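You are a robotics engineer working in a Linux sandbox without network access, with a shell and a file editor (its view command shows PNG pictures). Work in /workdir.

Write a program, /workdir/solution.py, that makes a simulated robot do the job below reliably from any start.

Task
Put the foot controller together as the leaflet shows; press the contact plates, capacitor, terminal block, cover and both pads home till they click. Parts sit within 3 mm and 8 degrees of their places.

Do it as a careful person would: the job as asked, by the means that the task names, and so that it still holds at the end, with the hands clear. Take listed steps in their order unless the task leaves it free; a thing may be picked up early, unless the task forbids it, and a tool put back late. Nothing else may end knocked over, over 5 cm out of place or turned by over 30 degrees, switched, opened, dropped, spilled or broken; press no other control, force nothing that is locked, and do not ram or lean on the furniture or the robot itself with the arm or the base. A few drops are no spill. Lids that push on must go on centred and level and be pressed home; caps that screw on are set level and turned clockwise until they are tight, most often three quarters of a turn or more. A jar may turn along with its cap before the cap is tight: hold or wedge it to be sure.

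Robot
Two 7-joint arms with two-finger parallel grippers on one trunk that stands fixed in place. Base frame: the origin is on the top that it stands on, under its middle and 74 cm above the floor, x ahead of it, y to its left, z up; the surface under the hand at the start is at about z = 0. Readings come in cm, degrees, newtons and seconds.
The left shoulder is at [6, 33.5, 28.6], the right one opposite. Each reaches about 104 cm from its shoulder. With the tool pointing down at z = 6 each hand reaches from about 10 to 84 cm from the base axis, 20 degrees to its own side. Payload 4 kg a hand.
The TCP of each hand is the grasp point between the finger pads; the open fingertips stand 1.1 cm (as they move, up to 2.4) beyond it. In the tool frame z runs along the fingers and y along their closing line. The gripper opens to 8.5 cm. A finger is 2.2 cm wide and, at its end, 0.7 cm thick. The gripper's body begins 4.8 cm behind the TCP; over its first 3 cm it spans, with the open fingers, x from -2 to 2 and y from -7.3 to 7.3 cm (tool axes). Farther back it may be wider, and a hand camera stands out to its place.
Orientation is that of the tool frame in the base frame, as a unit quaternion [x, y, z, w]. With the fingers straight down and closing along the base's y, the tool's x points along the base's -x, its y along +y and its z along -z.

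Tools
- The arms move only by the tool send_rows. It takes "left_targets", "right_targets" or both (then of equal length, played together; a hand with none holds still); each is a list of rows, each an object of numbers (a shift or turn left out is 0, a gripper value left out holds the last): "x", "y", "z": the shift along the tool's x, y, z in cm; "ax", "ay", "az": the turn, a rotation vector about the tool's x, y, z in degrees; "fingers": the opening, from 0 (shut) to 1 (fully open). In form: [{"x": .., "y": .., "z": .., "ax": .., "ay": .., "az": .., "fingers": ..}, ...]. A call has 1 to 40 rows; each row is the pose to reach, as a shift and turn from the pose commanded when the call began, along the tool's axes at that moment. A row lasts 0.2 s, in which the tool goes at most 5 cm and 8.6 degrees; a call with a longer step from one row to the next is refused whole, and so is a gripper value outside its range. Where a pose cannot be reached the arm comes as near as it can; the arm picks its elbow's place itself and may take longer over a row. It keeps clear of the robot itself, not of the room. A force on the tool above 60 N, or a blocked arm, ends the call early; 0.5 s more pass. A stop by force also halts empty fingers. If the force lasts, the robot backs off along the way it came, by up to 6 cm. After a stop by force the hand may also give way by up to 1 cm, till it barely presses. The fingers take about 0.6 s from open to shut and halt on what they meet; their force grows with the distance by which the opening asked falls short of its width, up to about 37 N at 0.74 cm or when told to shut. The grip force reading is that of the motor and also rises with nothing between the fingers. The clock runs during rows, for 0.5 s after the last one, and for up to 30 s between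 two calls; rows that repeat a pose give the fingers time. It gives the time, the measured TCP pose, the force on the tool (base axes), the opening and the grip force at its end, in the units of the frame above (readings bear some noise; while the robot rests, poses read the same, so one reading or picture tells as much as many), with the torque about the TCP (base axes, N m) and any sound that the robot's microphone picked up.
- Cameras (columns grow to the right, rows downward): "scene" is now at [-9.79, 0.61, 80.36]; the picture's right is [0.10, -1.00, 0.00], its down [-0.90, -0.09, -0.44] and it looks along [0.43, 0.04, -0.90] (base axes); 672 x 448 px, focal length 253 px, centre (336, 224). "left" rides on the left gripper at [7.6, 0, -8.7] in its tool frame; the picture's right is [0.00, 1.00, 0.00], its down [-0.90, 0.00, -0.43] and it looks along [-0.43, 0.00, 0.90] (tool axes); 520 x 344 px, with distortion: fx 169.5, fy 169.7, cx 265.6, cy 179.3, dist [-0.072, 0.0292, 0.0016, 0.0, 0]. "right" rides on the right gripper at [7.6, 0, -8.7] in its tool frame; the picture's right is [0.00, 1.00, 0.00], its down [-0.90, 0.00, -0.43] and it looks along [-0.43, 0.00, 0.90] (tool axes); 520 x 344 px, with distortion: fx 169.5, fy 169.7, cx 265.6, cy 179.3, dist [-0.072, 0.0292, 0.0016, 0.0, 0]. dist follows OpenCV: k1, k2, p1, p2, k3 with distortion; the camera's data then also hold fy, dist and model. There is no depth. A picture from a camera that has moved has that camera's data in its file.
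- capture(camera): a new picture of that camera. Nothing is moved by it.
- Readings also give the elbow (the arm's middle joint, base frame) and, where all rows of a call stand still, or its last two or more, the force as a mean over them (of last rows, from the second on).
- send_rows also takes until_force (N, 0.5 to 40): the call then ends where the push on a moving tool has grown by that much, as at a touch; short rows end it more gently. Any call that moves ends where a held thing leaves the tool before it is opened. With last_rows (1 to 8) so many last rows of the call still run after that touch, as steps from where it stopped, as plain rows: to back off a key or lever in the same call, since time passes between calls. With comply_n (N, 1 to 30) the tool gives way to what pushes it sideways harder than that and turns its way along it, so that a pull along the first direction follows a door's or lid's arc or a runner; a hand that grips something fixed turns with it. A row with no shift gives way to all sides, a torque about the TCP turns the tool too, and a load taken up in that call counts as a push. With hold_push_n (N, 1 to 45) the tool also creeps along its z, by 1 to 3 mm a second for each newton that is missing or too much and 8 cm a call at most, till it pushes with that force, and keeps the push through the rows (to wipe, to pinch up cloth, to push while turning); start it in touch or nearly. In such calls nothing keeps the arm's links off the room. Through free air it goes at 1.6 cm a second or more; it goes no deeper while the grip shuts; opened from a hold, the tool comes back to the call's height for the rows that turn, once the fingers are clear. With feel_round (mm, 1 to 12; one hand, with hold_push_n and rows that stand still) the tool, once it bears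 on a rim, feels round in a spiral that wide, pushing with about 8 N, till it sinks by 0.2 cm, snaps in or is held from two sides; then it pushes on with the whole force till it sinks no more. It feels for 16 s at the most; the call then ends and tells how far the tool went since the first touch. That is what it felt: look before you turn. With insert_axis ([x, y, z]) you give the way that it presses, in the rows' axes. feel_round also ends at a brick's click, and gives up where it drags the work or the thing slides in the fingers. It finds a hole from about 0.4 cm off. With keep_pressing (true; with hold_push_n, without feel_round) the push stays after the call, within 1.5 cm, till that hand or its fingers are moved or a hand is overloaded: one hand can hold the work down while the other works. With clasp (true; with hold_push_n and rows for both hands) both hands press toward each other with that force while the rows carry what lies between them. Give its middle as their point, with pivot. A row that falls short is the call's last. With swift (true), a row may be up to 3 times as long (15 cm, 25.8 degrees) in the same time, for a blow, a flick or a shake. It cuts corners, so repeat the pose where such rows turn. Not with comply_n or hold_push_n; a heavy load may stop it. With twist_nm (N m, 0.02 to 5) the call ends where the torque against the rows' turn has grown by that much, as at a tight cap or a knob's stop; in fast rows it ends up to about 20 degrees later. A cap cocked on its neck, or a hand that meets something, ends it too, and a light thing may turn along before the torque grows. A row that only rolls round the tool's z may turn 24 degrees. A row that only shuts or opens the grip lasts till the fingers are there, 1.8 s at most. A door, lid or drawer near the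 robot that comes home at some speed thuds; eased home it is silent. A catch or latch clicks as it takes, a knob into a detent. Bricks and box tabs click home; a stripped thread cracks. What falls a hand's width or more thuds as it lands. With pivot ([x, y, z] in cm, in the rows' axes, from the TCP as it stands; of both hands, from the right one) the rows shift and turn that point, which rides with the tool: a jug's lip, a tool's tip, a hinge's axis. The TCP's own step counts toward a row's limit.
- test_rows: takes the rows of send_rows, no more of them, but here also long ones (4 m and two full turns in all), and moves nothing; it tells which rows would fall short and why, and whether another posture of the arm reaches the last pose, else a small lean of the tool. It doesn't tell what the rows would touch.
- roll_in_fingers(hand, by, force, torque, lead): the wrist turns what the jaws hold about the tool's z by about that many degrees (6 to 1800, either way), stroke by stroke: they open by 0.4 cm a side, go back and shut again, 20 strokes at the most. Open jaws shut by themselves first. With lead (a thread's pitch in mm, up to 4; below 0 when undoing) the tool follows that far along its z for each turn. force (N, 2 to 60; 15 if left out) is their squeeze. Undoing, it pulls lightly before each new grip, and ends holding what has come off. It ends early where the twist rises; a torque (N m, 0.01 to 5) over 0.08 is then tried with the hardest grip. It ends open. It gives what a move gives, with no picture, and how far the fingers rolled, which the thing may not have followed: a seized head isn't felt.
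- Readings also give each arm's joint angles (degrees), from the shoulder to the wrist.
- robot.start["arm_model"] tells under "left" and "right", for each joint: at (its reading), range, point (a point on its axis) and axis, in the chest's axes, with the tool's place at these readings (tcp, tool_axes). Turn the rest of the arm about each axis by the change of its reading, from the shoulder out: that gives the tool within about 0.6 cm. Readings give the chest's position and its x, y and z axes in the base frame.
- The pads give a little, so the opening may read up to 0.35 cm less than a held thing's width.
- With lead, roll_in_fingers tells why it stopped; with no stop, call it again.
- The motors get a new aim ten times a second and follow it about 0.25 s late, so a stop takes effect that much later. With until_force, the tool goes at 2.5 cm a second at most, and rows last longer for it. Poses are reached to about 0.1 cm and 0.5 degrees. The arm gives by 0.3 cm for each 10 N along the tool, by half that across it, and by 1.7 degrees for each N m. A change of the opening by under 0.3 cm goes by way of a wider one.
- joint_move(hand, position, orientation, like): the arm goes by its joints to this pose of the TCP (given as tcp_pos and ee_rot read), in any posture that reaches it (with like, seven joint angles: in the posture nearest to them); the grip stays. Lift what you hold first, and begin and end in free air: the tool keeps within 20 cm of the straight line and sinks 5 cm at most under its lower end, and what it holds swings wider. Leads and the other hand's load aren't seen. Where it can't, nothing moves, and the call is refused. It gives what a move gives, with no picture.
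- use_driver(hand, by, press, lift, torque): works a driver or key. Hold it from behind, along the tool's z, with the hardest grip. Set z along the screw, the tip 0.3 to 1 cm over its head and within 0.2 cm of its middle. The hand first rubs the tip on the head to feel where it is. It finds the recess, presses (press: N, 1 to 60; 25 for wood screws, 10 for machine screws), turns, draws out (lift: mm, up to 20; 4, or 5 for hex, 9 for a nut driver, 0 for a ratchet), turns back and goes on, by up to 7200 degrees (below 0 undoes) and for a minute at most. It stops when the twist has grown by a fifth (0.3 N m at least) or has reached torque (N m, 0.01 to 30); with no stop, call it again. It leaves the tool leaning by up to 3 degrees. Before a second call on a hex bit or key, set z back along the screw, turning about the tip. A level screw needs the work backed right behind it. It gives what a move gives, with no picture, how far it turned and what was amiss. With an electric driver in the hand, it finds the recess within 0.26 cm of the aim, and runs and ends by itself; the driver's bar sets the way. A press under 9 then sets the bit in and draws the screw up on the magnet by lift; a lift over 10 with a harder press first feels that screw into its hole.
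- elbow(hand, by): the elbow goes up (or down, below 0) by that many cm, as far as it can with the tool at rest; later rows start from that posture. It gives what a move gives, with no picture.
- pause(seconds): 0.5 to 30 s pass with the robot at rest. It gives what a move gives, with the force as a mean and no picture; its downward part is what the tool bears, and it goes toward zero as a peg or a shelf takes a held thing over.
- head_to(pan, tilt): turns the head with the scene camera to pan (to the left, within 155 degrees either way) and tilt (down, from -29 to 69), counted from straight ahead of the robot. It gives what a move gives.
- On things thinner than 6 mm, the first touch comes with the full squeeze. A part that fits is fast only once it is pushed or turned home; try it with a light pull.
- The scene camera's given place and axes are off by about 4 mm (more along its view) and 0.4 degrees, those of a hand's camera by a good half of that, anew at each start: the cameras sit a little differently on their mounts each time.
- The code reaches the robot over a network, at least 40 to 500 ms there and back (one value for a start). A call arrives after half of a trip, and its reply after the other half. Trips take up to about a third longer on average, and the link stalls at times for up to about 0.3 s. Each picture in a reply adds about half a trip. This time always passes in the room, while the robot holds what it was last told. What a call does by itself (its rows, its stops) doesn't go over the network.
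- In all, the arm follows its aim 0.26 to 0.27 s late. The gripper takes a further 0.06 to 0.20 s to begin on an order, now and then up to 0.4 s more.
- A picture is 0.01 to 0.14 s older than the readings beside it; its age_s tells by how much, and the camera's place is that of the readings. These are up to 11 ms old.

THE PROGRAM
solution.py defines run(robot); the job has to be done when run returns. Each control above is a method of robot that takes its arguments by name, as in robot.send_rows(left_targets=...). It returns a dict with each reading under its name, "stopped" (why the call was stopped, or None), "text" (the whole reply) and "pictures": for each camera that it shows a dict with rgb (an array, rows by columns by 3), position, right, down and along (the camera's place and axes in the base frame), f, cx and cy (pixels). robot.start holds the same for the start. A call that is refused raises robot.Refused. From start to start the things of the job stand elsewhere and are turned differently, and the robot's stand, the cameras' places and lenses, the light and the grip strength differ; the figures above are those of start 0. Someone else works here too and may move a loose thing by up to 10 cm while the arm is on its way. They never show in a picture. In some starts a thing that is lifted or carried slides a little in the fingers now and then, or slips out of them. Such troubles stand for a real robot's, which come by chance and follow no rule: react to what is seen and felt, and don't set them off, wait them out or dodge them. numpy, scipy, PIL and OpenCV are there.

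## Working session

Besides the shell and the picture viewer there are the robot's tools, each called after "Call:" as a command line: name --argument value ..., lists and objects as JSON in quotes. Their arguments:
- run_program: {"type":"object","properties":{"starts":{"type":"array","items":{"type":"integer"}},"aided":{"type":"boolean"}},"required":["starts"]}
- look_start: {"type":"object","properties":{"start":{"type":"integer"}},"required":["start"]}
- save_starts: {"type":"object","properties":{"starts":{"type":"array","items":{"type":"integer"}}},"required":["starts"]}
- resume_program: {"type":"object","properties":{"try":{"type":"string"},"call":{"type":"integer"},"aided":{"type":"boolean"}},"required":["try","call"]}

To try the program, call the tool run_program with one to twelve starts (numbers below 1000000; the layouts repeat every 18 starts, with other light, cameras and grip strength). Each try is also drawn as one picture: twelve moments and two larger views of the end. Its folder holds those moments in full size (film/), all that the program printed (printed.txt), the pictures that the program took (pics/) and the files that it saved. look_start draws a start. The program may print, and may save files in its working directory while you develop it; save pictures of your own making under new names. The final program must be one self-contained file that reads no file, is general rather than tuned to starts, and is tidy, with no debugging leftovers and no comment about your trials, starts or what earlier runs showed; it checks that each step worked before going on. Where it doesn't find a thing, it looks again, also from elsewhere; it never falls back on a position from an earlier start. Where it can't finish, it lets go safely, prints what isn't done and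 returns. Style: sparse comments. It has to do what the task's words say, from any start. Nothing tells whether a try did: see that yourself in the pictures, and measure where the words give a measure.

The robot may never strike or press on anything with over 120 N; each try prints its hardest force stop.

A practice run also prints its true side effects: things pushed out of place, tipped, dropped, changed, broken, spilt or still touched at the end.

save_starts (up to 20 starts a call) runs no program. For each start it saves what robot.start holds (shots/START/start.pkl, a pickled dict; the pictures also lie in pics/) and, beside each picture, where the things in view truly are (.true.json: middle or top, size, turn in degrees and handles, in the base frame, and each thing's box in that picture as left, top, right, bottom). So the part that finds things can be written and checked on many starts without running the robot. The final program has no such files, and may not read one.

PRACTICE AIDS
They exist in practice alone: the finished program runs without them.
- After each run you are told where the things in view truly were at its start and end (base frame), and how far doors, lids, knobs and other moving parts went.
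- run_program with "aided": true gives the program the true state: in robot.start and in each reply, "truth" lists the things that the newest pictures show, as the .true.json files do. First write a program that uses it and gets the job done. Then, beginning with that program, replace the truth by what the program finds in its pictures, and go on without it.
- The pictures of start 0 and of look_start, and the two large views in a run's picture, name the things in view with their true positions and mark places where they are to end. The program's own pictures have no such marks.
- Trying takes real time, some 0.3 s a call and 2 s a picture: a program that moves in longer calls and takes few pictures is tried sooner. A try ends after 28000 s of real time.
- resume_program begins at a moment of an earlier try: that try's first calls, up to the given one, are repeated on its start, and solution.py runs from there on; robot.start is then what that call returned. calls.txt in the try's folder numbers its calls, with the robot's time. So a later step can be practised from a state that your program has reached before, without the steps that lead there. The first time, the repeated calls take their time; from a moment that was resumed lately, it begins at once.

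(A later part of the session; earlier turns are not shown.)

Call:
run_program --starts '[213,300,301,302,303,304,305,306,307,308,309,310]' --aided true

```text
start 213: the program ran to its end; ended at 593 s after 336 calls; force stops 0; side effects: none; picture: runs/027_start213/film.png
truly, at the start (base frame, cm): porcelain block middle [23.0, 35.4, 1.3], turned -79.0 degrees; carbon rod middle [31.4, 35.5, 1.4], turned -90.0 degrees; carbon rod middle [36.4, 35.5, 1.4], turned -90.0 degrees; porcelain plate middle [43.1, 7.9, 0.4], turned -174.0 degrees; return spring middle [17.1, 28.9, 1.1], turned -79.0 degrees; plunger middle [32.1, -14.9, 1.7], turned 66.0 degrees; contact plate middle [11.7, 7.8, 1.1], turned -124.0 degrees; contact plate middle [17.7, 33.8, 1.1], turned 4.0 degrees; capacitor middle [43.0, 27.9, 1.0], turned -122.0 degrees; terminal block middle [28.6, -8.2, 0.9], turned -6.0 degrees; controller cover middle [13.8, -12.9, 2.0], turned -14.0 degrees; toe pad middle [15.7, 2.4, 0.6], turned 161.0 degrees; heel pad middle [39.0, -19.4, 0.6], turned -99.0 degrees; controller leaflet middle [59.8, 6.9, 13.3], turned -91.0 degrees; armature middle [39.9, -28.1, 6.7], turned -90.0 degrees; controller base middle [26.4, 12.0, 1.3], turned -90.0 degrees
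truly, at the end (base frame, cm): porcelain block middle [26.4, 15.2, 2.0], turned -90.0 degrees; porcelain plate middle [26.4, 15.1, 2.9], turned -90.0 degrees; plunger middle [26.4, 7.1, 3.2], turned -18.0 degrees; contact plate middle [26.4, 11.8, 2.4], turned -90.0 degrees; capacitor middle [29.3, 7.2, 1.7], turned -90.0 degrees; terminal block middle [23.5, 7.2, 1.6], turned 91.0 degrees; controller cover middle [26.4, 12.0, 3.1], turned -90.0 degrees; toe pad middle [26.4, 7.1, 4.7], turned 152.0 degrees; heel pad middle [26.4, 13.5, 4.9], turned -90.0 degrees; top end bell middle [24.9, -70.0, 2.5], turned -90.0 degrees; folded blue t-shirt middle [23.6, 53.5, 3.1], turned -89.0 degrees; red sock middle [27.1, 76.2, 0.7], its own corners (two of the hem, then the upper outer ends) [[13.8, 88.8, 1.5], [22.6, 69.3, 0.3], [44.6, 67.9, 0.8], [44.6, 75.4, 1.3]], the middle of its top edge [25.3, 78.4, 0.5], 100% lying open; red sock middle [27.1, 76.3, 0.2], its own corners (two of the hem, then the upper outer ends) [[13.6, 89.1, 0.5], [22.5, 69.3, 0.1], [44.7, 67.9, 0.2], [44.6, 75.6, 0.2]], the middle of its top edge [25.3, 78.6, 0.1], 100% lying open; folded blue t-shirt middle [23.9, 53.9, 1.0], turned -91.0 degrees; thrust collar middle [37.4, -50.0, 0.4], turned -90.0 degrees; bronze bush middle [31.9, -43.5, 0.9], turned -90.0 degrees
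done 13 cpu 72 | The foot controller is assembled.

start 300: the program ran to its end; ended at 554 s after 317 calls; force stops 0; side effects: none; picture: runs/027_start300/film.png
truly, at the start (base frame, cm): porcelain block middle [23.9, 33.6, 1.3], turned -48.0 degrees; carbon rod middle [31.4, 40.5, 1.4], turned -90.0 degrees; carbon rod middle [36.4, 40.5, 1.4], turned -90.0 degrees; porcelain plate middle [39.2, 23.7, 0.4], turned -173.0 degrees; return spring middle [15.3, 3.8, 1.1], turned -98.0 degrees; plunger middle [36.7, -6.7, 1.7], turned -80.0 degrees; contact plate middle [41.4, 32.3, 1.1], turned 120.0 degrees; contact plate middle [48.3, 16.4, 1.1], turned -117.0 degrees; capacitor middle [9.7, 21.6, 1.0], turned 111.0 degrees; terminal block middle [25.6, 2.6, 0.9], turned -16.0 degrees; controller cover middle [16.9, -7.8, 2.0], turned 13.0 degrees; toe pad middle [41.5, 7.3, 0.6], turned -59.0 degrees; heel pad middle [44.7, -13.9, 0.6], turned -17.0 degrees; controller base middle [26.4, 17.0, 1.3], turned -90.0 degrees; controller leaflet middle [62.1, 16.9, 13.3], turned -90.0 degrees; armature middle [39.9, -23.1, 6.7], turned -90.0 degrees
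truly, at the end (base frame, cm): porcelain block middle [26.3, 20.1, 2.0], turned 89.0 degrees; carbon rod middle [25.0, 20.2, 1.9], turned -91.0 degrees; carbon rod middle [27.7, 20.1, 1.9], turned -91.0 degrees; porcelain plate middle [26.3, 20.1, 2.9], turned -91.0 degrees; contact plate middle [26.4, 23.5, 2.4], turned 89.0 degrees; capacitor middle [29.2, 12.2, 1.7], turned -90.0 degrees; controller cover middle [26.4, 17.0, 3.1], turned -90.0 degrees; toe pad middle [26.4, 12.1, 4.7], turned -68.0 degrees; heel pad middle [26.4, 18.5, 4.9], turned 90.0 degrees; top end bell middle [24.9, -65.0, 2.5], turned -90.0 degrees; folded blue t-shirt middle [23.6, 58.5, 3.1], turned -89.0 degrees; folded blue t-shirt middle [23.9, 58.9, 1.0], turned -91.0 degrees; red sock middle [27.1, 81.2, 0.7], its own corners (two of the hem, then the upper outer ends) [[13.7, 93.8, 1.5], [22.5, 74.3, 0.3], [44.6, 72.9, 0.8], [44.5, 80.4, 1.3]], the middle of its top edge [25.3, 83.5, 0.5], 100% lying open; red sock middle [27.1, 81.3, 0.2], its own corners (two of the hem, then the upper outer ends) [[13.6, 94.1, 0.5], [22.5, 74.3, 0.1], [44.7, 72.9, 0.2], [44.6, 80.6, 0.2]], the middle of its top edge [25.2, 83.6, 0.1], 100% lying open; new gear middle [24.4, -89.5, 0.8], turned -90.0 degrees; scrap tray middle [37.4, -88.5, 1.1], turned -88.0 degrees
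done 13 cpu 70 | The foot controller is assembled.

start 301: the program ran to its end; ended at 694 s after 327 calls; force stops 0; side effects: none; picture: runs/027_start301/film.png
truly, at the start (base frame, cm): porcelain block middle [38.7, 22.8, 1.3], turned -163.0 degrees; carbon rod middle [31.4, 35.5, 1.4], turned -90.0 degrees; carbon rod middle [36.4, 35.5, 1.4], turned -90.0 degrees; porcelain plate middle [4.7, 15.6, 0.4], turned 128.0 degrees; return spring middle [47.2, 26.7, 1.1], turned 56.0 degrees; plunger middle [15.5, 0.1, 1.7], turned 44.0 degrees; contact plate middle [42.3, 30.4, 1.1], turned -74.0 degrees; contact plate middle [39.8, 15.7, 1.1], turned 94.0 degrees; capacitor middle [18.2, 19.2, 1.0], turned -134.0 degrees; terminal block middle [46.6, 34.4, 0.9], turned -166.0 degrees; controller cover middle [27.6, -12.0, 2.0], turned 112.0 degrees; toe pad middle [48.4, -9.3, 0.6], turned 153.0 degrees; heel pad middle [42.2, 2.6, 0.6], turned 11.0 degrees; controller base middle [26.4, 12.0, 1.3], turned -90.0 degrees; controller leaflet middle [60.1, 16.1, 13.3], turned -90.0 degrees; armature middle [39.9, -28.1, 6.7], turned -90.0 degrees
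truly, at the end (base frame, cm): porcelain block middle [26.4, 15.2, 2.0], turned -90.0 degrees; carbon rod middle [27.7, 15.1, 1.9], turned -91.0 degrees; porcelain plate middle [26.3, 15.2, 2.9], turned 90.0 degrees; plunger middle [26.4, 7.3, 3.2], turned -60.0 degrees; contact plate middle [26.3, 11.8, 2.4], turned -90.0 degrees; capacitor middle [29.3, 7.2, 1.7], turned 90.0 degrees; terminal block middle [23.5, 7.2, 1.6], turned -91.0 degrees; controller cover middle [26.4, 12.0, 3.1], turned -90.0 degrees; toe pad middle [26.4, 7.3, 4.7], turned 155.0 degrees; heel pad middle [26.4, 13.5, 4.9], turned 90.0 degrees; top end bell middle [24.9, -70.0, 2.5], turned -90.0 degrees; folded blue t-shirt middle [23.6, 53.5, 3.1], turned -89.0 degrees; red sock middle [27.1, 76.2, 0.7], its own corners (two of the hem, then the upper outer ends) [[13.7, 88.8, 1.5], [22.5, 69.3, 0.3], [44.6, 67.9, 0.8], [44.5, 75.4, 1.3]], the middle of its top edge [25.3, 78.5, 0.5], 100% lying open; red sock middle [27.1, 76.3, 0.2], its own corners (two of the hem, then the upper outer ends) [[13.6, 89.1, 0.5], [22.5, 69.3, 0.1], [44.7, 67.9, 0.2], [44.6, 75.6, 0.2]], the middle of its top edge [25.2, 78.6, 0.1], 100% lying open; folded blue t-shirt middle [23.9, 53.9, 1.0], turned -91.0 degrees; thrust collar middle [37.4, -50.0, 0.4], turned -90.0 degrees
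done 13 cpu 73 | The foot controller is assembled.

start 302: the program ran to its end; ended at 622 s after 353 calls; force stops 0; side effects: none; picture: runs/027_start302/film.png
truly, at the start (base frame, cm): porcelain block middle [8.8, 9.4, 1.3], turned 64.0 degrees; carbon rod middle [26.4, 35.5, 1.4], turned -90.0 degrees; carbon rod middle [31.4, 35.5, 1.4], turned -90.0 degrees; porcelain plate middle [9.0, 22.1, 0.4], turned -28.0 degrees; return spring middle [15.4, 23.2, 1.1], turned -34.0 degrees; plunger middle [39.4, 23.9, 1.7], turned 19.0 degrees; contact plate middle [37.0, 2.7, 1.1], turned 108.0 degrees; contact plate middle [34.4, 29.0, 1.1], turned -170.0 degrees; capacitor middle [26.3, 26.3, 1.0], turned 97.0 degrees; terminal block middle [39.5, -6.8, 0.9], turned -102.0 degrees; controller cover middle [20.6, -9.6, 2.0], turned -141.0 degrees; toe pad middle [35.0, -16.0, 0.6], turned 148.0 degrees; heel pad middle [38.6, 11.6, 0.6], turned 155.0 degrees; controller leaflet middle [54.6, 9.4, 13.3], turned -93.0 degrees; armature middle [34.9, -28.1, 6.7], turned -90.0 degrees; oil ring middle [26.9, -24.9, 0.4], turned -90.0 degrees
truly, at the end (base frame, cm): porcelain block middle [21.4, 15.2, 2.0], turned 90.0 degrees; carbon rod middle [22.6, 15.2, 1.9], turned 90.0 degrees; porcelain plate middle [21.3, 15.1, 2.9], turned 90.0 degrees; return spring middle [21.3, 7.2, 1.8], turned 36.0 degrees; contact plate middle [21.4, 11.8, 2.4], turned 90.0 degrees; terminal block middle [18.5, 7.2, 1.6], turned -89.0 degrees; controller cover middle [21.4, 12.0, 3.1], turned -90.0 degrees; toe pad middle [21.3, 7.1, 4.7], turned 146.0 degrees; heel pad middle [21.4, 13.5, 4.9], turned -90.0 degrees; top end bell middle [19.9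, -70.0, 2.5], turned -90.0 degrees; red sock middle [22.1, 76.2, 0.7], its own corners (two of the hem, then the upper outer ends) [[8.7, 88.8, 1.5], [17.5, 69.3, 0.3], [39.6, 67.9, 0.8], [39.5, 75.4, 1.3]], the middle of its top edge [20.3, 78.4, 0.5], 100% lying open; folded blue t-shirt middle [18.6, 53.5, 3.1], turned -89.0 degrees; red sock middle [22.1, 76.3, 0.2], its own corners (two of the hem, then the upper outer ends) [[8.6, 89.1, 0.5], [17.5, 69.3, 0.1], [39.7, 67.9, 0.2], [39.6, 75.6, 0.2]], the middle of its top edge [20.2, 78.6, 0.1], 100% lying open; folded blue t-shirt middle [18.9, 53.9, 1.0], turned -91.0 degrees; thrust collar middle [32.4, -50.0, 0.4], turned -90.0 degrees; motor leaflet middle [54.3, -54.5, 13.3], turned -90.0 degrees
done 13 cpu 85 | The foot controller is assembled.

start 303: the program ran to its end; ended at 737 s after 396 calls; force stops 0; side effects: none; picture: runs/027_start303/film.png
truly, at the start (base frame, cm): porcelain block middle [23.0, 35.4, 1.3], turned -79.0 degrees; carbon rod middle [31.4, 35.5, 1.4], turned -90.0 degrees; carbon rod middle [36.4, 35.5, 1.4], turned -90.0 degrees; porcelain plate middle [43.1, 7.9, 0.4], turned -174.0 degrees; return spring middle [17.1, 28.9, 1.1], turned -79.0 degrees; plunger middle [32.1, -14.9, 1.7], turned 66.0 degrees; contact plate middle [11.7, 7.8, 1.1], turned -124.0 degrees; contact plate middle [17.7, 33.8, 1.1], turned 4.0 degrees; capacitor middle [43.0, 27.9, 1.0], turned -122.0 degrees; terminal block middle [28.6, -8.2, 0.9], turned -6.0 degrees; controller cover middle [13.8, -12.9, 2.0], turned -14.0 degrees; toe pad middle [15.7, 2.4, 0.6], turned 161.0 degrees; heel pad middle [39.0, -19.4, 0.6], turned -99.0 degrees; controller leaflet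 middle [59.8, 6.9, 13.3], turned -91.0 degrees; armature middle [39.9, -28.1, 6.7], turned -90.0 degrees; controller base middle [26.4, 12.0, 1.3], turned -90.0 degrees
truly, at the end (base frame, cm): porcelain block middle [26.5, 15.3, 2.0], turned -90.0 degrees; porcelain plate middle [26.5, 15.2, 2.9], turned -90.0 degrees; plunger middle [26.4, 7.2, 3.2], turned 12.0 degrees; contact plate middle [26.5, 11.9, 2.4], turned -90.0 degrees; capacitor middle [29.4, 7.3, 1.7], turned -90.0 degrees; terminal block middle [23.6, 7.3, 1.6], turned 90.0 degrees; controller cover middle [26.5, 12.1, 3.1], turned -90.0 degrees; toe pad middle [26.4, 7.2, 4.7], turned 139.0 degrees; heel pad middle [26.5, 13.6, 4.9], turned -90.0 degrees; top end bell middle [24.9, -70.0, 2.5], turned -90.0 degrees; folded blue t-shirt middle [23.6, 53.5, 3.1], turned -89.0 degrees; red sock middle [27.1, 76.2, 0.7], its own corners (two of the hem, then the upper outer ends) [[13.8, 88.8, 1.5], [22.6, 69.3, 0.3], [44.6, 67.9, 0.8], [44.6, 75.4, 1.3]], the middle of its top edge [25.3, 78.4, 0.5], 100% lying open; red sock middle [27.1, 76.3, 0.2], its own corners (two of the hem, then the upper outer ends) [[13.6, 89.1, 0.5], [22.5, 69.3, 0.1], [44.7, 67.9, 0.2], [44.6, 75.6, 0.2]], the middle of its top edge [25.3, 78.6, 0.1], 100% lying open; folded blue t-shirt middle [23.9, 53.9, 1.0], turned -91.0 degrees; bronze bush middle [31.9, -43.5, 0.9], turned -90.0 degrees; stud sleeve middle [39.9, -41.1, 4.5], turned -90.0 degrees
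done 13 cpu 113 | The porcelain block: it slipped out. | The porcelain plate: it slipped out. | The foot controller is assembled.

start 304: the program ran to its end; ended at 852 s after 428 calls; force stops 0; side effects: none; picture: runs/027_start304/film.png
truly, at the start (base frame, cm): porcelain block middle [35.1, 25.8, 1.3], turned -22.0 degrees; carbon rod middle [31.4, 35.5, 1.4], turned -90.0 degrees; carbon rod middle [36.4, 35.5, 1.4], turned -90.0 degrees; porcelain plate middle [47.4, 40.3, 0.4], turned -163.0 degrees; return spring middle [39.7, -9.8, 1.1], turned -3.0 degrees; plunger middle [42.1, 16.3, 1.7], turned -46.0 degrees; contact plate middle [7.9, 20.3, 1.1], turned -71.0 degrees; contact plate middle [36.0, 14.6, 1.1], turned 88.0 degrees; capacitor middle [19.9, 31.3, 1.0], turned -134.0 degrees; terminal block middle [41.0, -5.6, 0.9], turned -38.0 degrees; controller cover middle [23.2, -7.4, 2.0], turned -26.0 degrees; toe pad middle [37.1, -17.1, 0.6], turned 79.0 degrees; heel pad middle [48.3, -21.9, 0.6], turned -79.0 degrees; controller base middle [26.4, 12.0, 1.3], turned -90.0 degrees; controller leaflet middle [60.4, 12.1, 13.3], turned -88.0 degrees; armature middle [39.9, -28.1, 6.7], turned -90.0 degrees
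truly, at the end (base frame, cm): porcelain block middle [26.3, 15.3, 2.0], turned -90.0 degrees; carbon rod middle [27.5, 15.3, 1.9], turned -90.0 degrees; porcelain plate middle [26.3, 15.4, 2.9], turned -90.0 degrees; return spring middle [39.7, -9.8, 1.1], turned -3.0 degrees; plunger middle [42.1, 16.3, 1.7], turned -46.0 degrees; contact plate middle [26.3, 11.9, 2.4], turned 90.0 degrees; contact plate middle [26.3, 18.7, 2.4], turned 91.0 degrees; capacitor middle [29.2, 7.3, 1.7], turned -90.0 degrees; terminal block middle [16.5, 12.0, 0.9], turned 91.0 degrees; controller cover middle [23.2, -7.4, 2.0], turned -26.0 degrees; toe pad middle [37.1, -17.1, 0.6], turned 79.0 degrees; heel pad middle [48.3, -21.9, 0.6], turned -79.0 degrees; top end bell middle [24.9, -70.0, 2.5], turned -90.0 degrees; thrust collar middle [37.4, -50.0, 0.4], turned -90.0 degrees; bronze bush middle [31.9, -43.5, 0.9], turned -90.0 degrees; stud sleeve middle [39.9, -41.1, 4.5], turned -90.0 degrees
done 7 cpu 178 |  the left arm was held up. | Survey: the left arm was held up. | Survey: the left arm was held up. | Survey: the left arm was held up. | Survey: the left arm was held up. | Survey: the left arm was held up. | Survey: the left arm was held up. | Survey: the left arm was held up. | Survey: the left arm was held up. | Survey: the left arm was held up. | Survey: the left arm was held up. | Survey: the left arm was held up. | Survey: the left arm was held up. | Survey: the left arm was held up. | Survey: the left arm was held up. | The terminal block: it is nowhere to be seen. | Stopped: the terminal block could not be fitted. Not fitted: terminal block, spring, plunger, cover, heel pad, toe pad.

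start 305: the program ran to its end; ended at 576 s after 327 calls; force stops 0; side effects: none; picture: runs/027_start305/film.png
truly, at the start (base frame, cm): porcelain block middle [14.5, 25.9, 1.3], turned -92.0 degrees; carbon rod middle [31.4, 36.0, 1.4], turned -90.0 degrees; carbon rod middle [36.4, 35.5, 1.4], turned -90.0 degrees; porcelain plate middle [39.3, 20.2, 0.4], turned 96.0 degrees; return spring middle [22.2, 0.0, 1.1], turned -158.0 degrees; plunger middle [42.1, 1.3, 1.7], turned 176.0 degrees; contact plate middle [28.5, 31.3, 1.1], turned -10.0 degrees; contact plate middle [42.7, 36.1, 1.1], turned -127.0 degrees; capacitor middle [45.1, 21.6, 1.0], turned 133.0 degrees; terminal block middle [15.3, 4.9, 0.9], turned -151.0 degrees; controller cover middle [20.0, -12.6, 2.0], turned -23.0 degrees; toe pad middle [40.3, 13.2, 0.6], turned 5.0 degrees; heel pad middle [38.1, -9.4, 0.6], turned 38.0 degrees; folded blue t-shirt middle [23.6, 53.5, 3.1], turned -89.0 degrees; folded blue t-shirt middle [23.9, 53.9, 1.0], turned -91.0 degrees; controller base middle [26.4, 12.0, 1.3], turned -90.0 degrees
truly, at the end (base frame, cm): porcelain block middle [26.4, 15.3, 2.0], turned -90.0 degrees; porcelain plate middle [26.4, 15.2, 2.9], turned 90.0 degrees; plunger middle [26.4, 7.2, 3.2], turned -141.0 degrees; contact plate middle [26.4, 18.7, 2.4], turned -90.0 degrees; contact plate middle [26.4, 11.9, 2.4], turned 89.0 degrees; capacitor middle [29.3, 7.2, 1.7], turned 90.0 degrees; terminal block middle [23.5, 7.2, 1.6], turned 90.0 degrees; controller cover middle [26.4, 12.0, 3.1], turned -90.0 degrees; toe pad middle [26.4, 7.2, 4.7], turned 81.0 degrees; heel pad middle [26.4, 13.5, 4.9], turned 90.0 degrees; top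 end bell middle [24.9, -70.0, 2.5], turned -90.0 degrees; folded blue t-shirt middle [23.6, 53.5, 3.1], turned -89.0 degrees; red sock middle [27.1, 76.2, 0.7], its own corners (two of the hem, then the upper outer ends) [[13.8, 88.8, 1.5], [22.6, 69.3, 0.3], [44.6, 67.9, 0.8], [44.6, 75.4, 1.3]], the middle of its top edge [25.3, 78.4, 0.5], 100% lying open; red sock middle [27.1, 76.3, 0.2], its own corners (two of the hem, then the upper outer ends) [[13.6, 89.1, 0.5], [22.5, 69.3, 0.1], [44.7, 67.9, 0.2], [44.6, 75.6, 0.2]], the middle of its top edge [25.3, 78.6, 0.1], 100% lying open; folded blue t-shirt middle [23.9, 53.9, 1.0], turned -91.0 degrees; thrust collar middle [37.4, -50.0, 0.4], turned -90.0 degrees
done 13 cpu 73 | The foot controller is assembled.

start 306: the program ran to its end; ended at 502 s after 315 calls; force stops 0; side effects: none; picture: runs/027_start306/film.png
truly, at the start (base frame, cm): porcelain block middle [16.2, 16.2, 1.3], turned -111.0 degrees; carbon rod middle [31.4, 35.5, 1.4], turned -90.0 degrees; carbon rod middle [36.4, 35.5, 1.4], turned -90.0 degrees; porcelain plate middle [42.1, 28.7, 0.4], turned 19.0 degrees; return spring middle [42.6, 5.4, 1.1], turned -77.0 degrees; plunger middle [40.9, 0.4, 1.7], turned -98.0 degrees; contact plate middle [34.4, 4.3, 1.1], turned 62.0 degrees; contact plate middle [34.3, 24.1, 1.1], turned -110.0 degrees; capacitor middle [45.8, 11.3, 1.0], turned 121.0 degrees; terminal block middle [25.5, 25.2, 0.9], turned -52.0 degrees; controller cover middle [19.5, -9.8, 2.0], turned 101.0 degrees; toe pad middle [44.0, -9.1, 0.6], turned -74.0 degrees; heel pad middle [31.8, -12.3, 0.6], turned 14.0 degrees; folded blue t-shirt middle [23.6, 53.5, 3.1], turned -89.0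 degrees; folded blue t-shirt middle [23.9, 53.9, 1.0], turned -91.0 degrees; controller leaflet middle [59.9, 10.8, 13.3], turned -89.0 degrees
truly, at the end (base frame, cm): capacitor middle [29.3, 7.2, 1.7], turned 90.0 degrees; terminal block middle [23.5, 7.2, 1.6], turned -90.0 degrees; controller cover middle [26.4, 12.0, 3.1], turned -89.0 degrees; toe pad middle [26.4, 7.2, 4.7], turned -44.0 degrees; heel pad middle [26.4, 13.5, 4.9], turned 90.0 degrees; top end bell middle [24.9, -70.0, 2.5], turned -90.0 degrees; folded blue t-shirt middle [23.6, 53.5, 3.1], turned -89.0 degrees; red sock middle [27.1, 76.2, 0.7], its own corners (two of the hem, then the upper outer ends) [[13.8, 88.8, 1.5], [22.6, 69.3, 0.3], [44.6, 67.9, 0.8], [44.6, 75.4, 1.3]], the middle of its top edge [25.3, 78.4, 0.5], 100% lying open; red sock middle [27.1, 76.3, 0.2], its own corners (two of the hem, then the upper outer ends) [[13.6, 89.1, 0.5], [22.5, 69.3, 0.1], [44.7, 67.9, 0.2], [44.6, 75.6, 0.2]], the middle of its top edge [25.3, 78.6, 0.1], 100% lying open; folded blue t-shirt middle [23.9, 53.9, 1.0], turned -91.0 degrees; bronze bush middle [31.9, -43.5, 0.9], turned -90.0 degrees; stud sleeve middle [39.9, -41.1, 4.5], turned -90.0 degrees; new gear middle [24.4, -94.5, 0.8], turned -90.0 degrees; motor leaflet middle [59.3, -54.5, 13.3], turned -90.0 degrees; scrap tray middle [37.4, -93.5, 1.1], turned -88.0 degrees; studded end bell middle [22.4, -38.5, 6.0], turned -90.0 degrees
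done 13 cpu 71 | The foot controller is assembled.

start 307: the program ran to its end; ended at 606 s after 365 calls; force stops 0; side effects: none; picture: runs/027_start307/film.png
truly, at the start (base frame, cm): porcelain block middle [41.6, 26.7, 1.3], turned 14.0 degrees; carbon rod middle [31.4, 35.5, 1.4], turned -90.0 degrees; carbon rod middle [36.4, 35.5, 1.4], turned -90.0 degrees; porcelain plate middle [42.8, 35.3, 0.4], turned -87.0 degrees; return spring middle [12.7, 2.6, 1.1], turned 132.0 degrees; plunger middle [32.1, 25.1, 1.7], turned 61.0 degrees; contact plate middle [13.3, 15.3, 1.1], turned -55.0 degrees; contact plate middle [20.3, 33.8, 1.1], turned -75.0 degrees; capacitor middle [33.7, -17.6, 1.0], turned 123.0 degrees; terminal block middle [44.6, 19.5, 0.9], turned -28.0 degrees; controller cover middle [18.5, -12.7, 2.0], turned 176.0 degrees; toe pad middle [20.4, -2.0, 0.6], turned 108.0 degrees; heel pad middle [35.0, -5.9, 0.6], turned -14.0 degrees; controller leaflet middle [59.1, 4.0, 13.3], turned -85.0 degrees; controller base middle [26.4, 12.0, 1.3], turned -90.0 degrees; folded blue t-shirt middle [23.6, 53.5, 3.1], turned -89.0 degrees
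truly, at the end (base frame, cm): porcelain block middle [26.4, 15.2, 2.0], turned 90.0 degrees; porcelain plate middle [26.5, 15.2, 2.9], turned 90.0 degrees; plunger middle [26.3, 7.2, 3.2], turned -25.0 degrees; contact plate middle [26.4, 11.8, 2.4], turned -91.0 degrees; contact plate middle [26.4, 18.6, 2.4], turned -92.0 degrees; capacitor middle [29.3, 7.2, 1.7], turned 90.0 degrees; terminal block middle [23.5, 7.2, 1.6], turned -90.0 degrees; controller cover middle [26.4, 12.0, 3.1], turned -90.0 degrees; toe pad middle [26.3, 7.2, 4.7], turned 58.0 degrees; heel pad middle [26.4, 13.5, 4.9], turned 90.0 degrees; top end bell middle [24.9, -70.0, 2.5], turned -90.0 degrees; folded blue t-shirt middle [23.6, 53.5, 3.1], turned -89.0 degrees; red sock middle [27.1, 76.2, 0.7], its own corners (two of the hem, then the upper outer ends) [[13.7, 88.8, 1.5], [22.5, 69.3, 0.3], [44.6, 67.9, 0.8], [44.5, 75.4, 1.3]], the middle of its top edge [25.3, 78.5, 0.5], 100% lying open; red sock middle [27.1, 76.3, 0.2], its own corners (two of the hem, then the upper outer ends) [[13.6, 89.1, 0.5], [22.5, 69.3, 0.1], [44.7, 67.9, 0.2], [44.6, 75.6, 0.2]], the middle of its top edge [25.2, 78.6, 0.1], 100% lying open; folded blue t-shirt middle [23.9, 53.9, 1.0], turned -91.0 degrees; thrust collar middle [37.4, -50.0, 0.4], turned -90.0 degrees
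done 13 cpu 75 | The capacitor: it is not where it was. | The foot controller is assembled.

start 308: the program ran to its end; ended at 814 s after 462 calls; force stops 0; side effects: none; picture: runs/027_start308/film.png
truly, at the start (base frame, cm): porcelain block middle [11.3, 20.5, 1.3], turned 93.0 degrees; carbon rod middle [31.4, 35.5, 1.4], turned -90.0 degrees; carbon rod middle [36.4, 35.5, 1.4], turned -90.0 degrees; porcelain plate middle [16.2, 10.8, 0.4], turned -23.0 degrees; return spring middle [40.0, 15.5, 1.1], turned 93.0 degrees; plunger middle [44.7, -9.7, 1.7], turned 150.0 degrees; contact plate middle [37.5, -3.4, 1.1], turned 108.0 degrees; contact plate middle [35.3, 15.4, 1.1], turned 61.0 degrees; capacitor middle [8.7, 5.3, 1.0], turned -166.0 degrees; terminal block middle [34.6, 23.6, 0.9], turned -120.0 degrees; controller cover middle [24.3, -13.7, 2.0], turned 20.0 degrees; toe pad middle [44.5, 7.5, 0.6], turned 137.0 degrees; heel pad middle [36.6, 9.3, 0.6], turned 172.0 degrees; controller leaflet middle [60.0, 9.3, 13.3], turned -90.0 degrees; controller base middle [26.4, 12.0, 1.3], turned -90.0 degrees; folded blue t-shirt middle [23.6, 53.5, 3.1], turned -89.0 degrees
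truly, at the end (base frame, cm): porcelain block middle [26.4, 15.1, 2.0], turned 90.0 degrees; capacitor middle [29.2, 7.2, 1.7], turned -90.0 degrees; controller cover middle [26.3, 12.0, 3.1], turned -90.0 degrees; toe pad middle [26.4, 7.1, 4.7], turned 125.0 degrees; heel pad middle [26.3, 13.5, 4.9], turned -90.0 degrees; top end bell middle [24.9, -70.0, 2.5], turned -90.0 degrees; folded blue t-shirt middle [23.6, 53.5, 3.1], turned -89.0 degrees; red sock middle [27.1, 76.2, 0.7], its own corners (two of the hem, then the upper outer ends) [[13.8, 88.8, 1.5], [22.6, 69.3, 0.3], [44.6, 67.9, 0.8], [44.6, 75.4, 1.3]], the middle of its top edge [25.3, 78.4, 0.5], 100% lying open; red sock middle [27.1, 76.3, 0.2], its own corners (two of the hem, then the upper outer ends) [[13.6, 89.1, 0.5], [22.5, 69.3, 0.1], [44.7, 67.9, 0.2], [44.6, 75.6, 0.2]], the middle of its top edge [25.3, 78.6, 0.1], 100% lying open; folded blue t-shirt middle [23.9, 53.9, 1.0], turned -91.0 degrees; thrust collar middle [37.4, -50.0, 0.4], turned -90.0 degrees; bronze bush middle [31.9, -43.5, 0.9], turned -90.0 degrees; stud sleeve middle [39.9, -41.1, 4.5], turned -90.0 degrees; new gear middle [24.4, -94.5, 0.8], turned -90.0 degrees; motor leaflet middle [59.3, -54.5, 13.3], turned -90.0 degrees; scrap tray middle [37.4, -93.5, 1.1], turned -88.0 degrees
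done 13 cpu 136 | The porcelain block: it slipped out. | The porcelain block: no hand can take it. | The spring: it does not go in. | The cover: it is not where it was. | The foot controller is assembled.

start 309: the program ran to its end; ended at 448 s after 284 calls; force stops 0; side effects: none; picture: runs/027_start309/film.png
truly, at the start (base frame, cm): porcelain block middle [52.4, 60.4, 1.3], turned 37.0 degrees; carbon rod middle [75.6, 52.4, 1.4], turned -135.0 degrees; carbon rod middle [79.1, 48.9, 1.4], turned -135.0 degrees; porcelain plate middle [79.8, 37.3, 0.4], turned -71.0 degrees; return spring middle [33.9, 42.9, 1.1], turned -112.0 degrees; plunger middle [71.5, 39.7, 1.7], turned 143.0 degrees; contact plate middle [66.1, 51.7, 1.1], turned -53.0 degrees; contact plate middle [71.8, 45.3, 1.1], turned 34.0 degrees; capacitor middle [60.8, 53.2, 1.0], turned -59.0 degrees; terminal block middle [75.4, 31.7, 0.9], turned -91.0 degrees; controller cover middle [36.8, 27.5, 2.0], turned -44.0 degrees; toe pad middle [41.3, 45.3, 0.6], turned 100.0 degrees; heel pad middle [53.4, 23.5, 0.6], turned -3.0 degrees; armature middle [36.6, 1.4, 6.7], turned -135.0 degrees; stud sleeve middle [31.5, -3.7, 4.5], turned -135.0 degrees; stud sleeve middle [27.4, -7.8, 4.5], turned -135.0 degrees
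truly, at the end (base frame, cm): plunger middle [52.0, 35.9, 3.2], turned -158.0 degrees; controller cover middle [55.4, 39.3, 3.1], turned -135.0 degrees; toe pad middle [52.0, 35.9, 4.7], turned 132.0 degrees; heel pad middle [56.5, 40.4, 4.9], turned 45.0 degrees; stud sleeve middle [31.5, -3.7, 4.5], turned -135.0 degrees; stud sleeve middle [27.4, -7.8, 4.5], turned -135.0 degrees; armature middle [36.6, 1.4, 6.7], turned -135.0 degrees; motor leaflet middle [31.7, -31.0, 13.3], turned -135.0 degrees; bronze bush middle [24.0, 0.1, 0.9], turned -135.0 degrees; bronze bush middle [20.1, -3.8, 0.9], turned -135.0 degrees; oil ring middle [28.4, 4.5, 0.4], turned -135.0 degrees; studded end bell middle [16.9, 6.4, 6.0], turned -135.0 degrees; field ring middle [25.7, 14.6, 2.6], turned -135.0 degrees; thrust collar middle [19.4, -12.3, 0.4], turned -135.0 degrees; oil ring middle [33.2, 9.3, 0.4], turned -135.0 degrees
done 13 cpu 60 | The foot controller is assembled.

start 310: the program ran to its end; ended at 440 s after 289 calls; force stops 0; side effects: none; picture: runs/027_start310/film.png
truly, at the start (base frame, cm): porcelain block middle [44.9, 47.6, 1.3], turned -151.0 degrees; carbon rod middle [75.6, 52.4, 1.4], turned -135.0 degrees; carbon rod middle [79.1, 48.9, 1.4], turned -135.0 degrees; porcelain plate middle [63.3, 54.4, 0.4], turned -134.0 degrees; return spring middle [63.1, 27.0, 1.1], turned 54.0 degrees; plunger middle [48.9, -1.5, 1.7], turned -130.0 degrees; contact plate middle [59.4, 63.2, 1.1], turned 110.0 degrees; contact plate middle [54.7, 19.6, 1.1], turned 32.0 degrees; capacitor middle [66.1, 34.3, 1.0], turned 108.0 degrees; terminal block middle [50.4, 7.5, 0.9], turned 117.0 degrees; controller cover middle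 [39.5, 27.2, 2.0], turned 129.0 degrees; toe pad middle [43.8, 4.9, 0.6], turned -50.0 degrees; heel pad middle [72.9, 39.2, 0.6], turned -51.0 degrees; armature middle [36.6, 1.4, 6.7], turned -135.0 degrees; stud sleeve middle [31.5, -3.7, 4.5], turned -135.0 degrees; stud sleeve middle [27.4, -7.8, 4.5], turned -135.0 degrees
truly, at the end (base frame, cm): controller cover middle [55.5, 39.3, 3.1], turned -135.0 degrees; toe pad middle [52.2, 36.0, 4.7], turned -30.0 degrees; heel pad middle [56.5, 40.4, 4.9], turned -135.0 degrees; stud sleeve middle [31.5, -3.7, 4.5], turned -135.0 degrees; stud sleeve middle [27.4, -7.8, 4.5], turned -135.0 degrees; motor leaflet middle [31.7, -31.0, 13.3], turned -135.0 degrees; armature middle [36.6, 1.4, 6.7], turned -135.0 degrees; bronze bush middle [24.0, 0.1, 0.9], turned -135.0 degrees; bronze bush middle [20.1, -3.8, 0.9], turned -135.0 degrees; oil ring middle [28.4, 4.5, 0.4], turned -135.0 degrees; studded end bell middle [16.9, 6.4, 6.0], turned -135.0 degrees; field ring middle [25.7, 14.6, 2.6], turned -135.0 degrees; thrust collar middle [19.4, -12.3, 0.4], turned -135.0 degrees; oil ring middle [33.2, 9.3, 0.4], turned -135.0 degrees
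done 13 cpu 60 | The foot controller is assembled.
```

```bash
cd /workdir; n=$(grep -n "close_look capacitor" runs/027_start304/log.txt | head -1 | cut -d: -f1); sed -n "$n,+48p" runs/027_start304/log.txt | cut -c1-330
```

```text
[252 471s] close_look capacitor 1.03 v49 b[-19.28  -6.48   0.99] lean 0 ERR [ 0.04 -0.01 -0.02] yaw 1.3 ttilt 0
[253 471s] choose right cost 0.7 w 2.6 o 3.8 fit True lean 0>0 up 1
[257 478s] probe False [-0.02 -0.01  0.03]
[258 479s] pick 
[259 484s] carry  open 2.58 F 31.6
[260 486s]   HEARD snap ['probe']
[260 486s] probe True [-0.    0.04  1.02]
[266 493s] close_look terminal block 0.87 v51 b[17.62 14.54  0.89] lean 0 ERR [-0.09 -0.03 -0.02] yaw 2.3 ttilt 0
[267 493s] choose right cost 0.1 w 2.6 o 3.8 fit True lean 0>0 up 1
[271 500s] probe False [0.05 0.04 0.  ]
[272 501s] pick 
[273 504s]   STOP stopped in row 12 (right hand): the held thing left the tool; the commanded pose is now the measured one ['carry']
[273 504s] carry TROUBLE it slipped out
[273 504s] PRINT The terminal block: it slipped out.
[276 508s] let_go b[8.01 1.5  0.89] lean 0 E
[288 526s] study terminal block 0.69 v55 b[15.35 11.22  0.69] lean 90 ERR [-0.01  0.04 -0.02] yaw -0.7 ttilt 90
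[289 526s] choose right cost 18.6 w 2.6 o 3.8 fit False lean 32>58 up 1
[293 567s] probe False [-0.09  0.31  0.06]
[294 568s] pick 
[296 576s] carry  open 2.61 F 32.3
[297 578s] probe True [-0.15  0.01  1.01]
[311 601s] study terminal block 0.96 v59 b[ -8.15 -11.99   0.89] lean 0 ERR [ 0.01  0.07 -0.02] yaw 0.8 ttilt 180
[312 601s] choose right cost 1.0 w 1.4 o 2.6 fit True lean 0>0 up 1
[316 611s] probe False [ 0.08  0.04 -0.09]
[317 612s] pick 
[318 616s] carry  open 1.39 F 32.0
[319 619s] probe True [-0.05  0.01  1.  ]
[323 627s] probe True [ 0.09 -0.05  2.03]
[324 628s] press terminal block
[326 633s] probe True [0.02 0.08 2.04]
[327 634s] press capacitor
[329 640s] probe True [ 0.18 -0.1   2.03]
[330 641s] press contact plate
[332 646s]   HEARD pop ['probe']
[332 646s] probe True [ 0.04 -0.14  2.03]
[333 647s] press contact plate
[333 647s] secure TROUBLE a catch does not hold
[333 647s] PRINT The terminal block: a catch does not hold.
[336 652s] let_go b[ 4.8  -2.9   1.58] lean 
[348 670s] study terminal block 0.78 v63 b[ 4.75 -2.9   1.5 ] lean 178 ERR [-0.02  0.06 -0.1 ] yaw -0.4 ttilt 180
[349 670s] choose right cost 39.7 w 2.6 o 3.8 fit False lean 40>48 up 0
[354 711s] probe False [ 0.04 -0.01 -0.05]
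[355 712s] pick 
[356 719s] carry  open 2.61 F 31.9
[357 721s] probe True [0.1  0.12 1.05]
[371 742s] study terminal block 0.93 v67 b[ 8.1  11.89  0.69] lean 90 ERR [-0.03 -0.01 -0.02] yaw -0.9 ttilt 90
[372 742s]   TEST right hand would fall short: row 24, 25, 26, 27, 28 (row 24: the arm would meet the other arm; short by 3.0 cm and 7.0 degrees; another posture of the arm reaches the last pose)
[375 762s] choose left cost 20.9 w 2.6 o 3.8 fit False lean 24>66 up 1
[380 775s] probe False [-0.08  0.13  0.06]
```

```bash
cd /workdir && n=$(grep -n "^\[380 775s\]" runs/027_start304/log.txt | head -1 | cut -d: -f1); sed -n "$n,+22p" runs/027_start304/log.txt | cut -c1-420; sed -n '381,392p' runs/027_start304/calls.txt | cut -c1-200; grep -c . runs/027_start304/log.txt; sed -n "1,$((n-46))p" runs/027_start304/log.txt | grep -E "TROUBLE|choose|study|pop|untangle" | cut -c1-140
```

```text
[380 775s] probe False [-0.08  0.13  0.06]
[381 777s] pick 
[382 783s] carry  open 2.59 F 32.4
[383 785s] probe True [0.   0.11 1.  ]
[386 794s]   EXTRA {'left hand out of reach, approached as far as the arm can': 'row 19 (row 19: joint 1, 7 at its end (1 is at the shoulder); short by 2.0 cm and 1.0 degrees)'}
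[387 795s] study TROUBLE the left arm was held up
[388 797s]   EXTRA {'left hand out of reach, approached as far as the arm can': 'row 1 (row 1: joint 1, 7 at its end (1 is at the shoulder); short by 2.0 cm and 3.0 degrees)'}
[389 798s] PRINT Survey: the left arm was held up.
[390 800s]   EXTRA {'left hand out of reach, approached as far as the arm can': 'row 1 (row 1: joint 1, 7 at its end (1 is at the shoulder); short by 2.0 cm and 3.0 degrees)'}
[391 801s] PRINT Survey: the left arm was held up.
[392 803s]   EXTRA {'left hand out of reach, approached as far as the arm can': 'row 1 (row 1: joint 1, 7 at its end (1 is at the shoulder); short by 1.9 cm and 3.0 degrees)'}
[393 804s] PRINT Survey: the left arm was held up.
[394 806s]   EXTRA {'left hand out of reach, approached as far as the arm can': 'row 1 (row 1: joint 1, 7 at its end (1 is at the shoulder); short by 2.1 cm and 3.0 degrees)'}
[395 807s] PRINT Survey: the left arm was held up.
[396 809s]   EXTRA {'left hand out of reach, approached as far as the arm can': 'row 1 (row 1: joint 1, 7 at its end (1 is at the shoulder); short by 2.0 cm and 3.0 degrees)'}
[397 810s] PRINT Survey: the left arm was held up.
[398 812s]   EXTRA {'left hand out of reach, approached as far as the arm can': 'row 1 (row 1: joint 1, 7 at its end (1 is at the shoulder); short by 1.9 cm and 3.0 degrees)'}
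[399 813s] PRINT Survey: the left arm was held up.
[400 815s]   EXTRA {'left hand out of reach, approached as far as the arm can': 'row 1 (row 1: joint 1, 7 at its end (1 is at the shoulder); short by 1.8 cm and 3.0 degrees)'}
[401 816s] PRINT Survey: the left arm was held up.
[402 818s]   EXTRA {'left hand out of reach, approached as far as the arm can': 'row 1 (row 1: joint 1, 7 at its end (1 is at the shoulder); short by 1.8 cm and 3.0 degrees)'}
[403 819s] PRINT Survey: the left arm was held up.
[404 821s]   EXTRA {'left hand out of reach, approached as far as the arm can': 'row 1 (row 1: joint 1, 7 at its end (1 is at the shoulder); short by 1.8 cm and 3.0 degrees)'}
381 776.6 s send_rows
382 783.1 s send_rows
383 785.4 s send_rows
384 786.8 s send_rows
385 788.1 s send_rows
386 793.6 s send_rows
387 794.8 s pause
388 796.6 s send_rows
389 797.8 s pause
390 799.6 s send_rows
391 800.8 s pause
392 802.7 s send_rows
147
[82 149s] choose right cost 1.3 w 4.5 o 5.7 fit True lean 0>0 up 1
[88 164s] carry TROUBLE it slipped out
[103 189s] study porcelain block 0.93 v24 b[-10.36  13.34   1.27] lean 0 ERR [ 0.03 -0.05 -0.03] yaw 0.0 ttilt 0
[104 189s] choose right cost 0.9 w 4.5 o 5.7 fit True lean 0>0 up 1
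[149 275s] choose left cost 2.5 w 5.6 o 6.8 fit True lean 8>8 up 1
[171 306s] choose left cost 3.3 w 5.6 o 6.8 fit True lean 8>8 up 1
[196 355s] choose right cost 0.1 w 3.8 o 5.0 fit True lean 0>0 up 1
[210 377s] choose right cost 1.9 w 3.8 o 5.0 fit True lean 0>0 up 1
[228 421s] choose left cost 5.5 w 4.4 o 5.6 fit True lean 8>8 up 1
[253 471s] choose right cost 0.7 w 2.6 o 3.8 fit True lean 0>0 up 1
```

View /workdir/runs/027_start304/film.png

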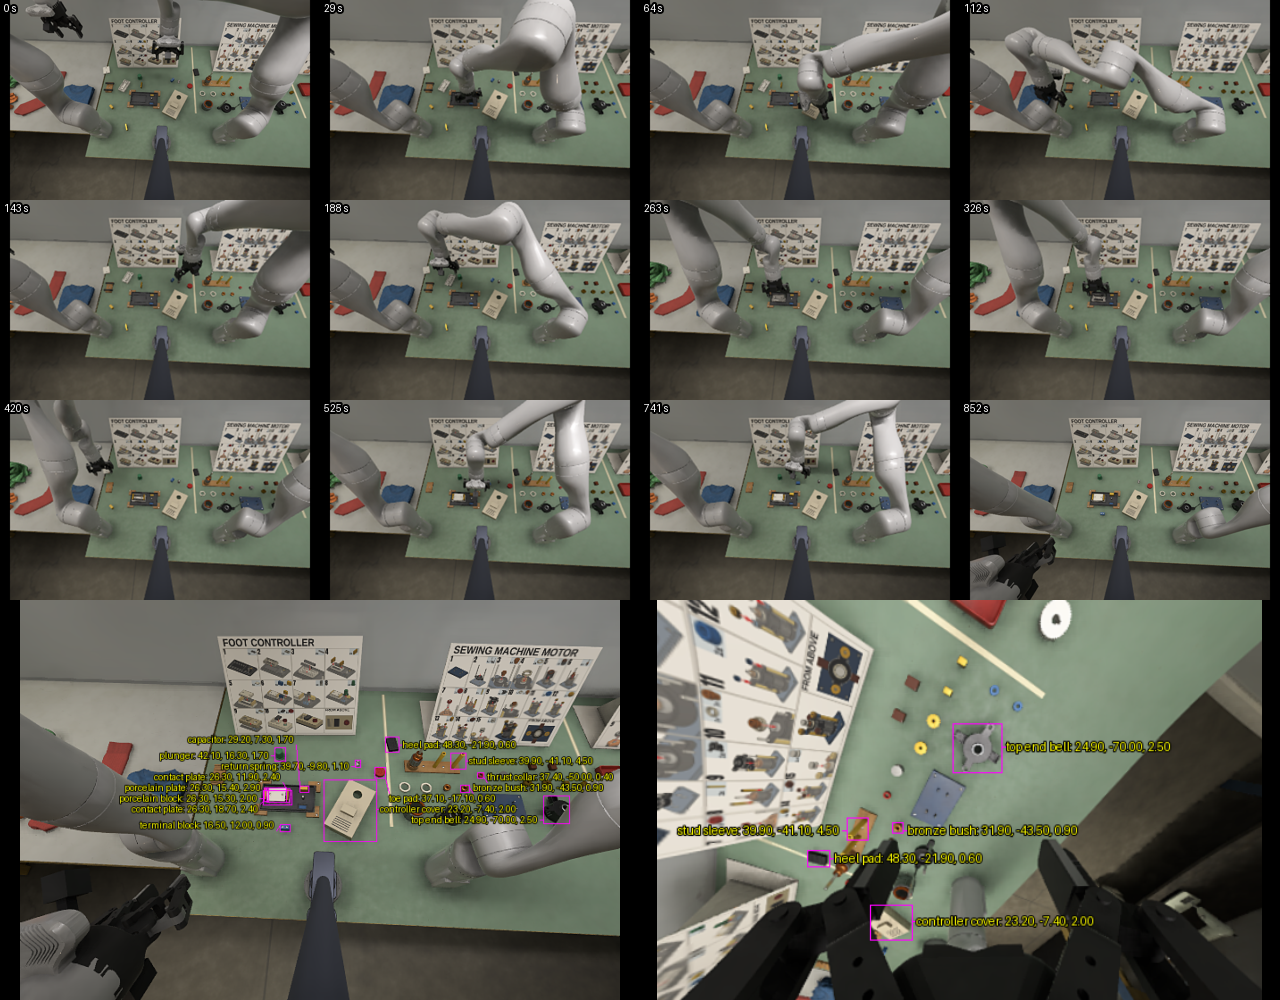

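```bash
cd /workdir && grep -vE "pick $|carry  open|probe" runs/027_start308/log.txt | sed -n '3,60p' | cut -c1-210; echo; grep -E "TROUBLE|study|fit False|TEST|untangle" runs/027_start303/log.txt | cut -c1-200
```

```text
[48 66s] take_stock []
[53 103s] close_look porcelain block 0.95 v13 b[ -8.51 -15.13   1.27] lean 0 ERR [-0.03  0.01 -0.03] yaw 0.3 ttilt 0
[54 103s] choose right cost 3.6 w 4.5 o 5.7 fit True lean 16>16 up 1
[60 114s]   STOP stopped in row 9 (right hand): the held thing left the tool; the commanded pose is now the measured one ['carry']
[60 114s] carry TROUBLE it slipped out
[60 114s] PRINT The porcelain block: it slipped out.
[63 118s] let_go b[-5.32 -6.34  1.3 ] lean 
[75 136s] study porcelain block 0.73 v17 b[ -8.79 -15.32   1.6 ] lean 25 ERR [-0.22 -0.    0.3 ] yaw -0.8 ttilt 0
[75 136s] choose TROUBLE no hand can take it
[75 136s] PRINT The porcelain block: no hand can take it.
[78 170s] let_go b[ -8.79 -15.32   1.6 ] le
[91 194s] study porcelain block 0.88 v20 b[ -8.8  -15.05   1.27] lean 0 ERR [ 0.05  0.01 -0.03] yaw 0.4 ttilt 0
[92 194s] choose right cost 3.7 w 4.5 o 5.7 fit True lean 16>16 up 1
[134 272s] fit_mounts [26.41 12.    0.  ] -90.07 [ 7.07  0.12 -8.36] [0.47 0.06 0.09] [ 7.7  -0.01 -8.47] [0.03 0.3  0.15]
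[138 279s] close_look carbon rod 0.91 v29 b[-23.49   9.91   1.4 ] lean 0 ERR [-0.06 -0.03 -0.  ] yaw 0.0 ttilt 9
[139 279s] choose left cost 2.5 w 5.6 o 6.8 fit True lean 8>8 up 1
[161 309s] close_look carbon rod 0.93 v33 b[-23.48   4.97   1.4 ] lean 0 ERR [ 0.   -0.03 -0.  ] yaw 0.2 ttilt 9
[162 309s] choose left cost 3.3 w 5.6 o 6.8 fit True lean 8>8 up 1
[187 357s] close_look contact plate 1.00 v37 b[-3.47  8.78  1.09] lean 0 ERR [-0.11  0.06 -0.01] yaw -1.3 ttilt 0
[188 357s] choose right cost 1.1 w 3.8 o 5.0 fit True lean 0>0 up 1
[201 378s] close_look contact plate 0.95 v39 b[15.53 11.08  1.09] lean 0 ERR [-0.03 -0.14 -0.01] yaw 0.5 ttilt 0
[202 378s] choose right cost 0.1 w 3.8 o 5.0 fit True lean 0>0 up 1
[210 394s]   HEARD pop ['release']
[214 401s] press contact plate
[218 406s] close_look porcelain plate 1.08 v41 b[  1.18 -10.22   0.4 ] lean 0 ERR [-0.02  0.04 -0.  ] yaw 0.0 ttilt 0
[219 406s] choose right cost 0.1 w 4.4 o 5.6 fit True lean 0>0 up 1
[231 424s] check_slide v43 b[-3.27 -0.    4.68] lean 0 ERR [ 0.01 -0.03 -0.02] yaw -0.0 ttilt 0
[250 446s] close_look capacitor 1.06 v46 b[  6.75 -17.65   0.98] lean 0 ERR [ 0.04 -0.03 -0.02] yaw 0.7 ttilt 0
[251 446s] choose right cost 2.5 w 1.4 o 2.6 fit True lean 8>8 up 1
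[264 470s] close_look terminal block 0.96 v48 b[-11.71   8.21   0.88] lean 0 ERR [ 0.03  0.1  -0.02] yaw 0.5 ttilt 0
[265 470s] choose right cost 1.3 w 1.4 o 2.6 fit True lean 0>0 up 1
[278 490s] close_look spring 0.90 v50 b[-3.51 13.58  1.07] lean 0 ERR [-0.01 -0.   -0.03] yaw 0.0 ttilt 0
[279 490s] choose right cost 0.3 w 1.6 o 2.8 fit True lean 0>0 up 1
[291 511s] check_slide v52 b[ 4.85 -0.    4.55] lean 0 ERR [-0.2  -0.05 -0.15] yaw 0.0 ttilt 0
[311 540s] insert TROUBLE it does not go in
[311 540s] PRINT The spring: it does not go in.
[316 550s] let_go b[  0.02 -10.01   1.07] le
[328 568s] study spring 0.82 v55 b[-0.33 -9.97  1.07] lean 0 ERR [ 0.03  0.04 -0.03] yaw 0.0 ttilt 0
[329 568s] choose right cost 0.2 w 1.6 o 2.8 fit True lean 0>0 up 1
[350 610s] close_look plunger 0.86 v59 b[21.69 18.38  1.66] lean 0 ERR [ 0.06 -0.01 -0.04] yaw 0.0 ttilt 0
[351 610s] choose right cost 0.0 w 2.6 o 3.8 fit True lean 0>0 up 1
[375 659s] close_look cover 0.92 v63 b[25.64 -2.17  1.98] lean 0 ERR [-0.09  0.06 -0.02] yaw 0.0 ttilt 0
[376 659s] choose left cost 1.1 w 4.4 o 5.6 fit True lean 0>0 up 1
[379 663s] pick TROUBLE it is not where it was
[379 663s] PRINT The cover: it is not where it was.
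[382 668s] let_go b[25.64 -2.17  1.98] lean 
[386 671s] close_look cover 0.00 v65 none
[414 711s] close_look cover 0.85 v72 b[ 25.93 -10.49   1.98] lean 0 ERR [-0.02 -0.02 -0.02] yaw 0.1 ttilt 0
[415 711s] choose left cost 1.0 w 4.4 o 5.6 fit True lean 0>0 up 1
[434 760s] close_look heel pad 1.05 v74 b[ 2.65 10.21  0.58] lean 0 ERR [ 0.02  0.04 -0.01] yaw -0.2 ttilt 0
[435 760s] choose right cost 0.1 w 5.1 o 6.3 fit True lean 0>0 up 1
[450 786s] close_look toe pad 1.08 v76 b[ 4.48 18.11  0.55] lean 0 ERR [ 0.01  0.   -0.05] yaw 0.0 ttilt 0
[451 786s] choose right cost 0.0 w 3.5 o 4.7 fit True lean 0>0 up 1
[460 803s] PRINT The foot controller is assembled.

[61 121s] carry TROUBLE it slipped out
[76 145s] study porcelain block 0.83 v17 b[-23.54  -3.15   1.27] lean 0 ERR [ 0.02  0.03 -0.03] yaw -0.2 ttilt 0
[208 393s] carry TROUBLE it slipped out
[223 414s] study porcelain plate 1.02 v42 b[ 3.49 15.37  0.4 ] lean 0 ERR [-0.03  0.01 -0.  ] yaw 0.1 ttilt 0
```

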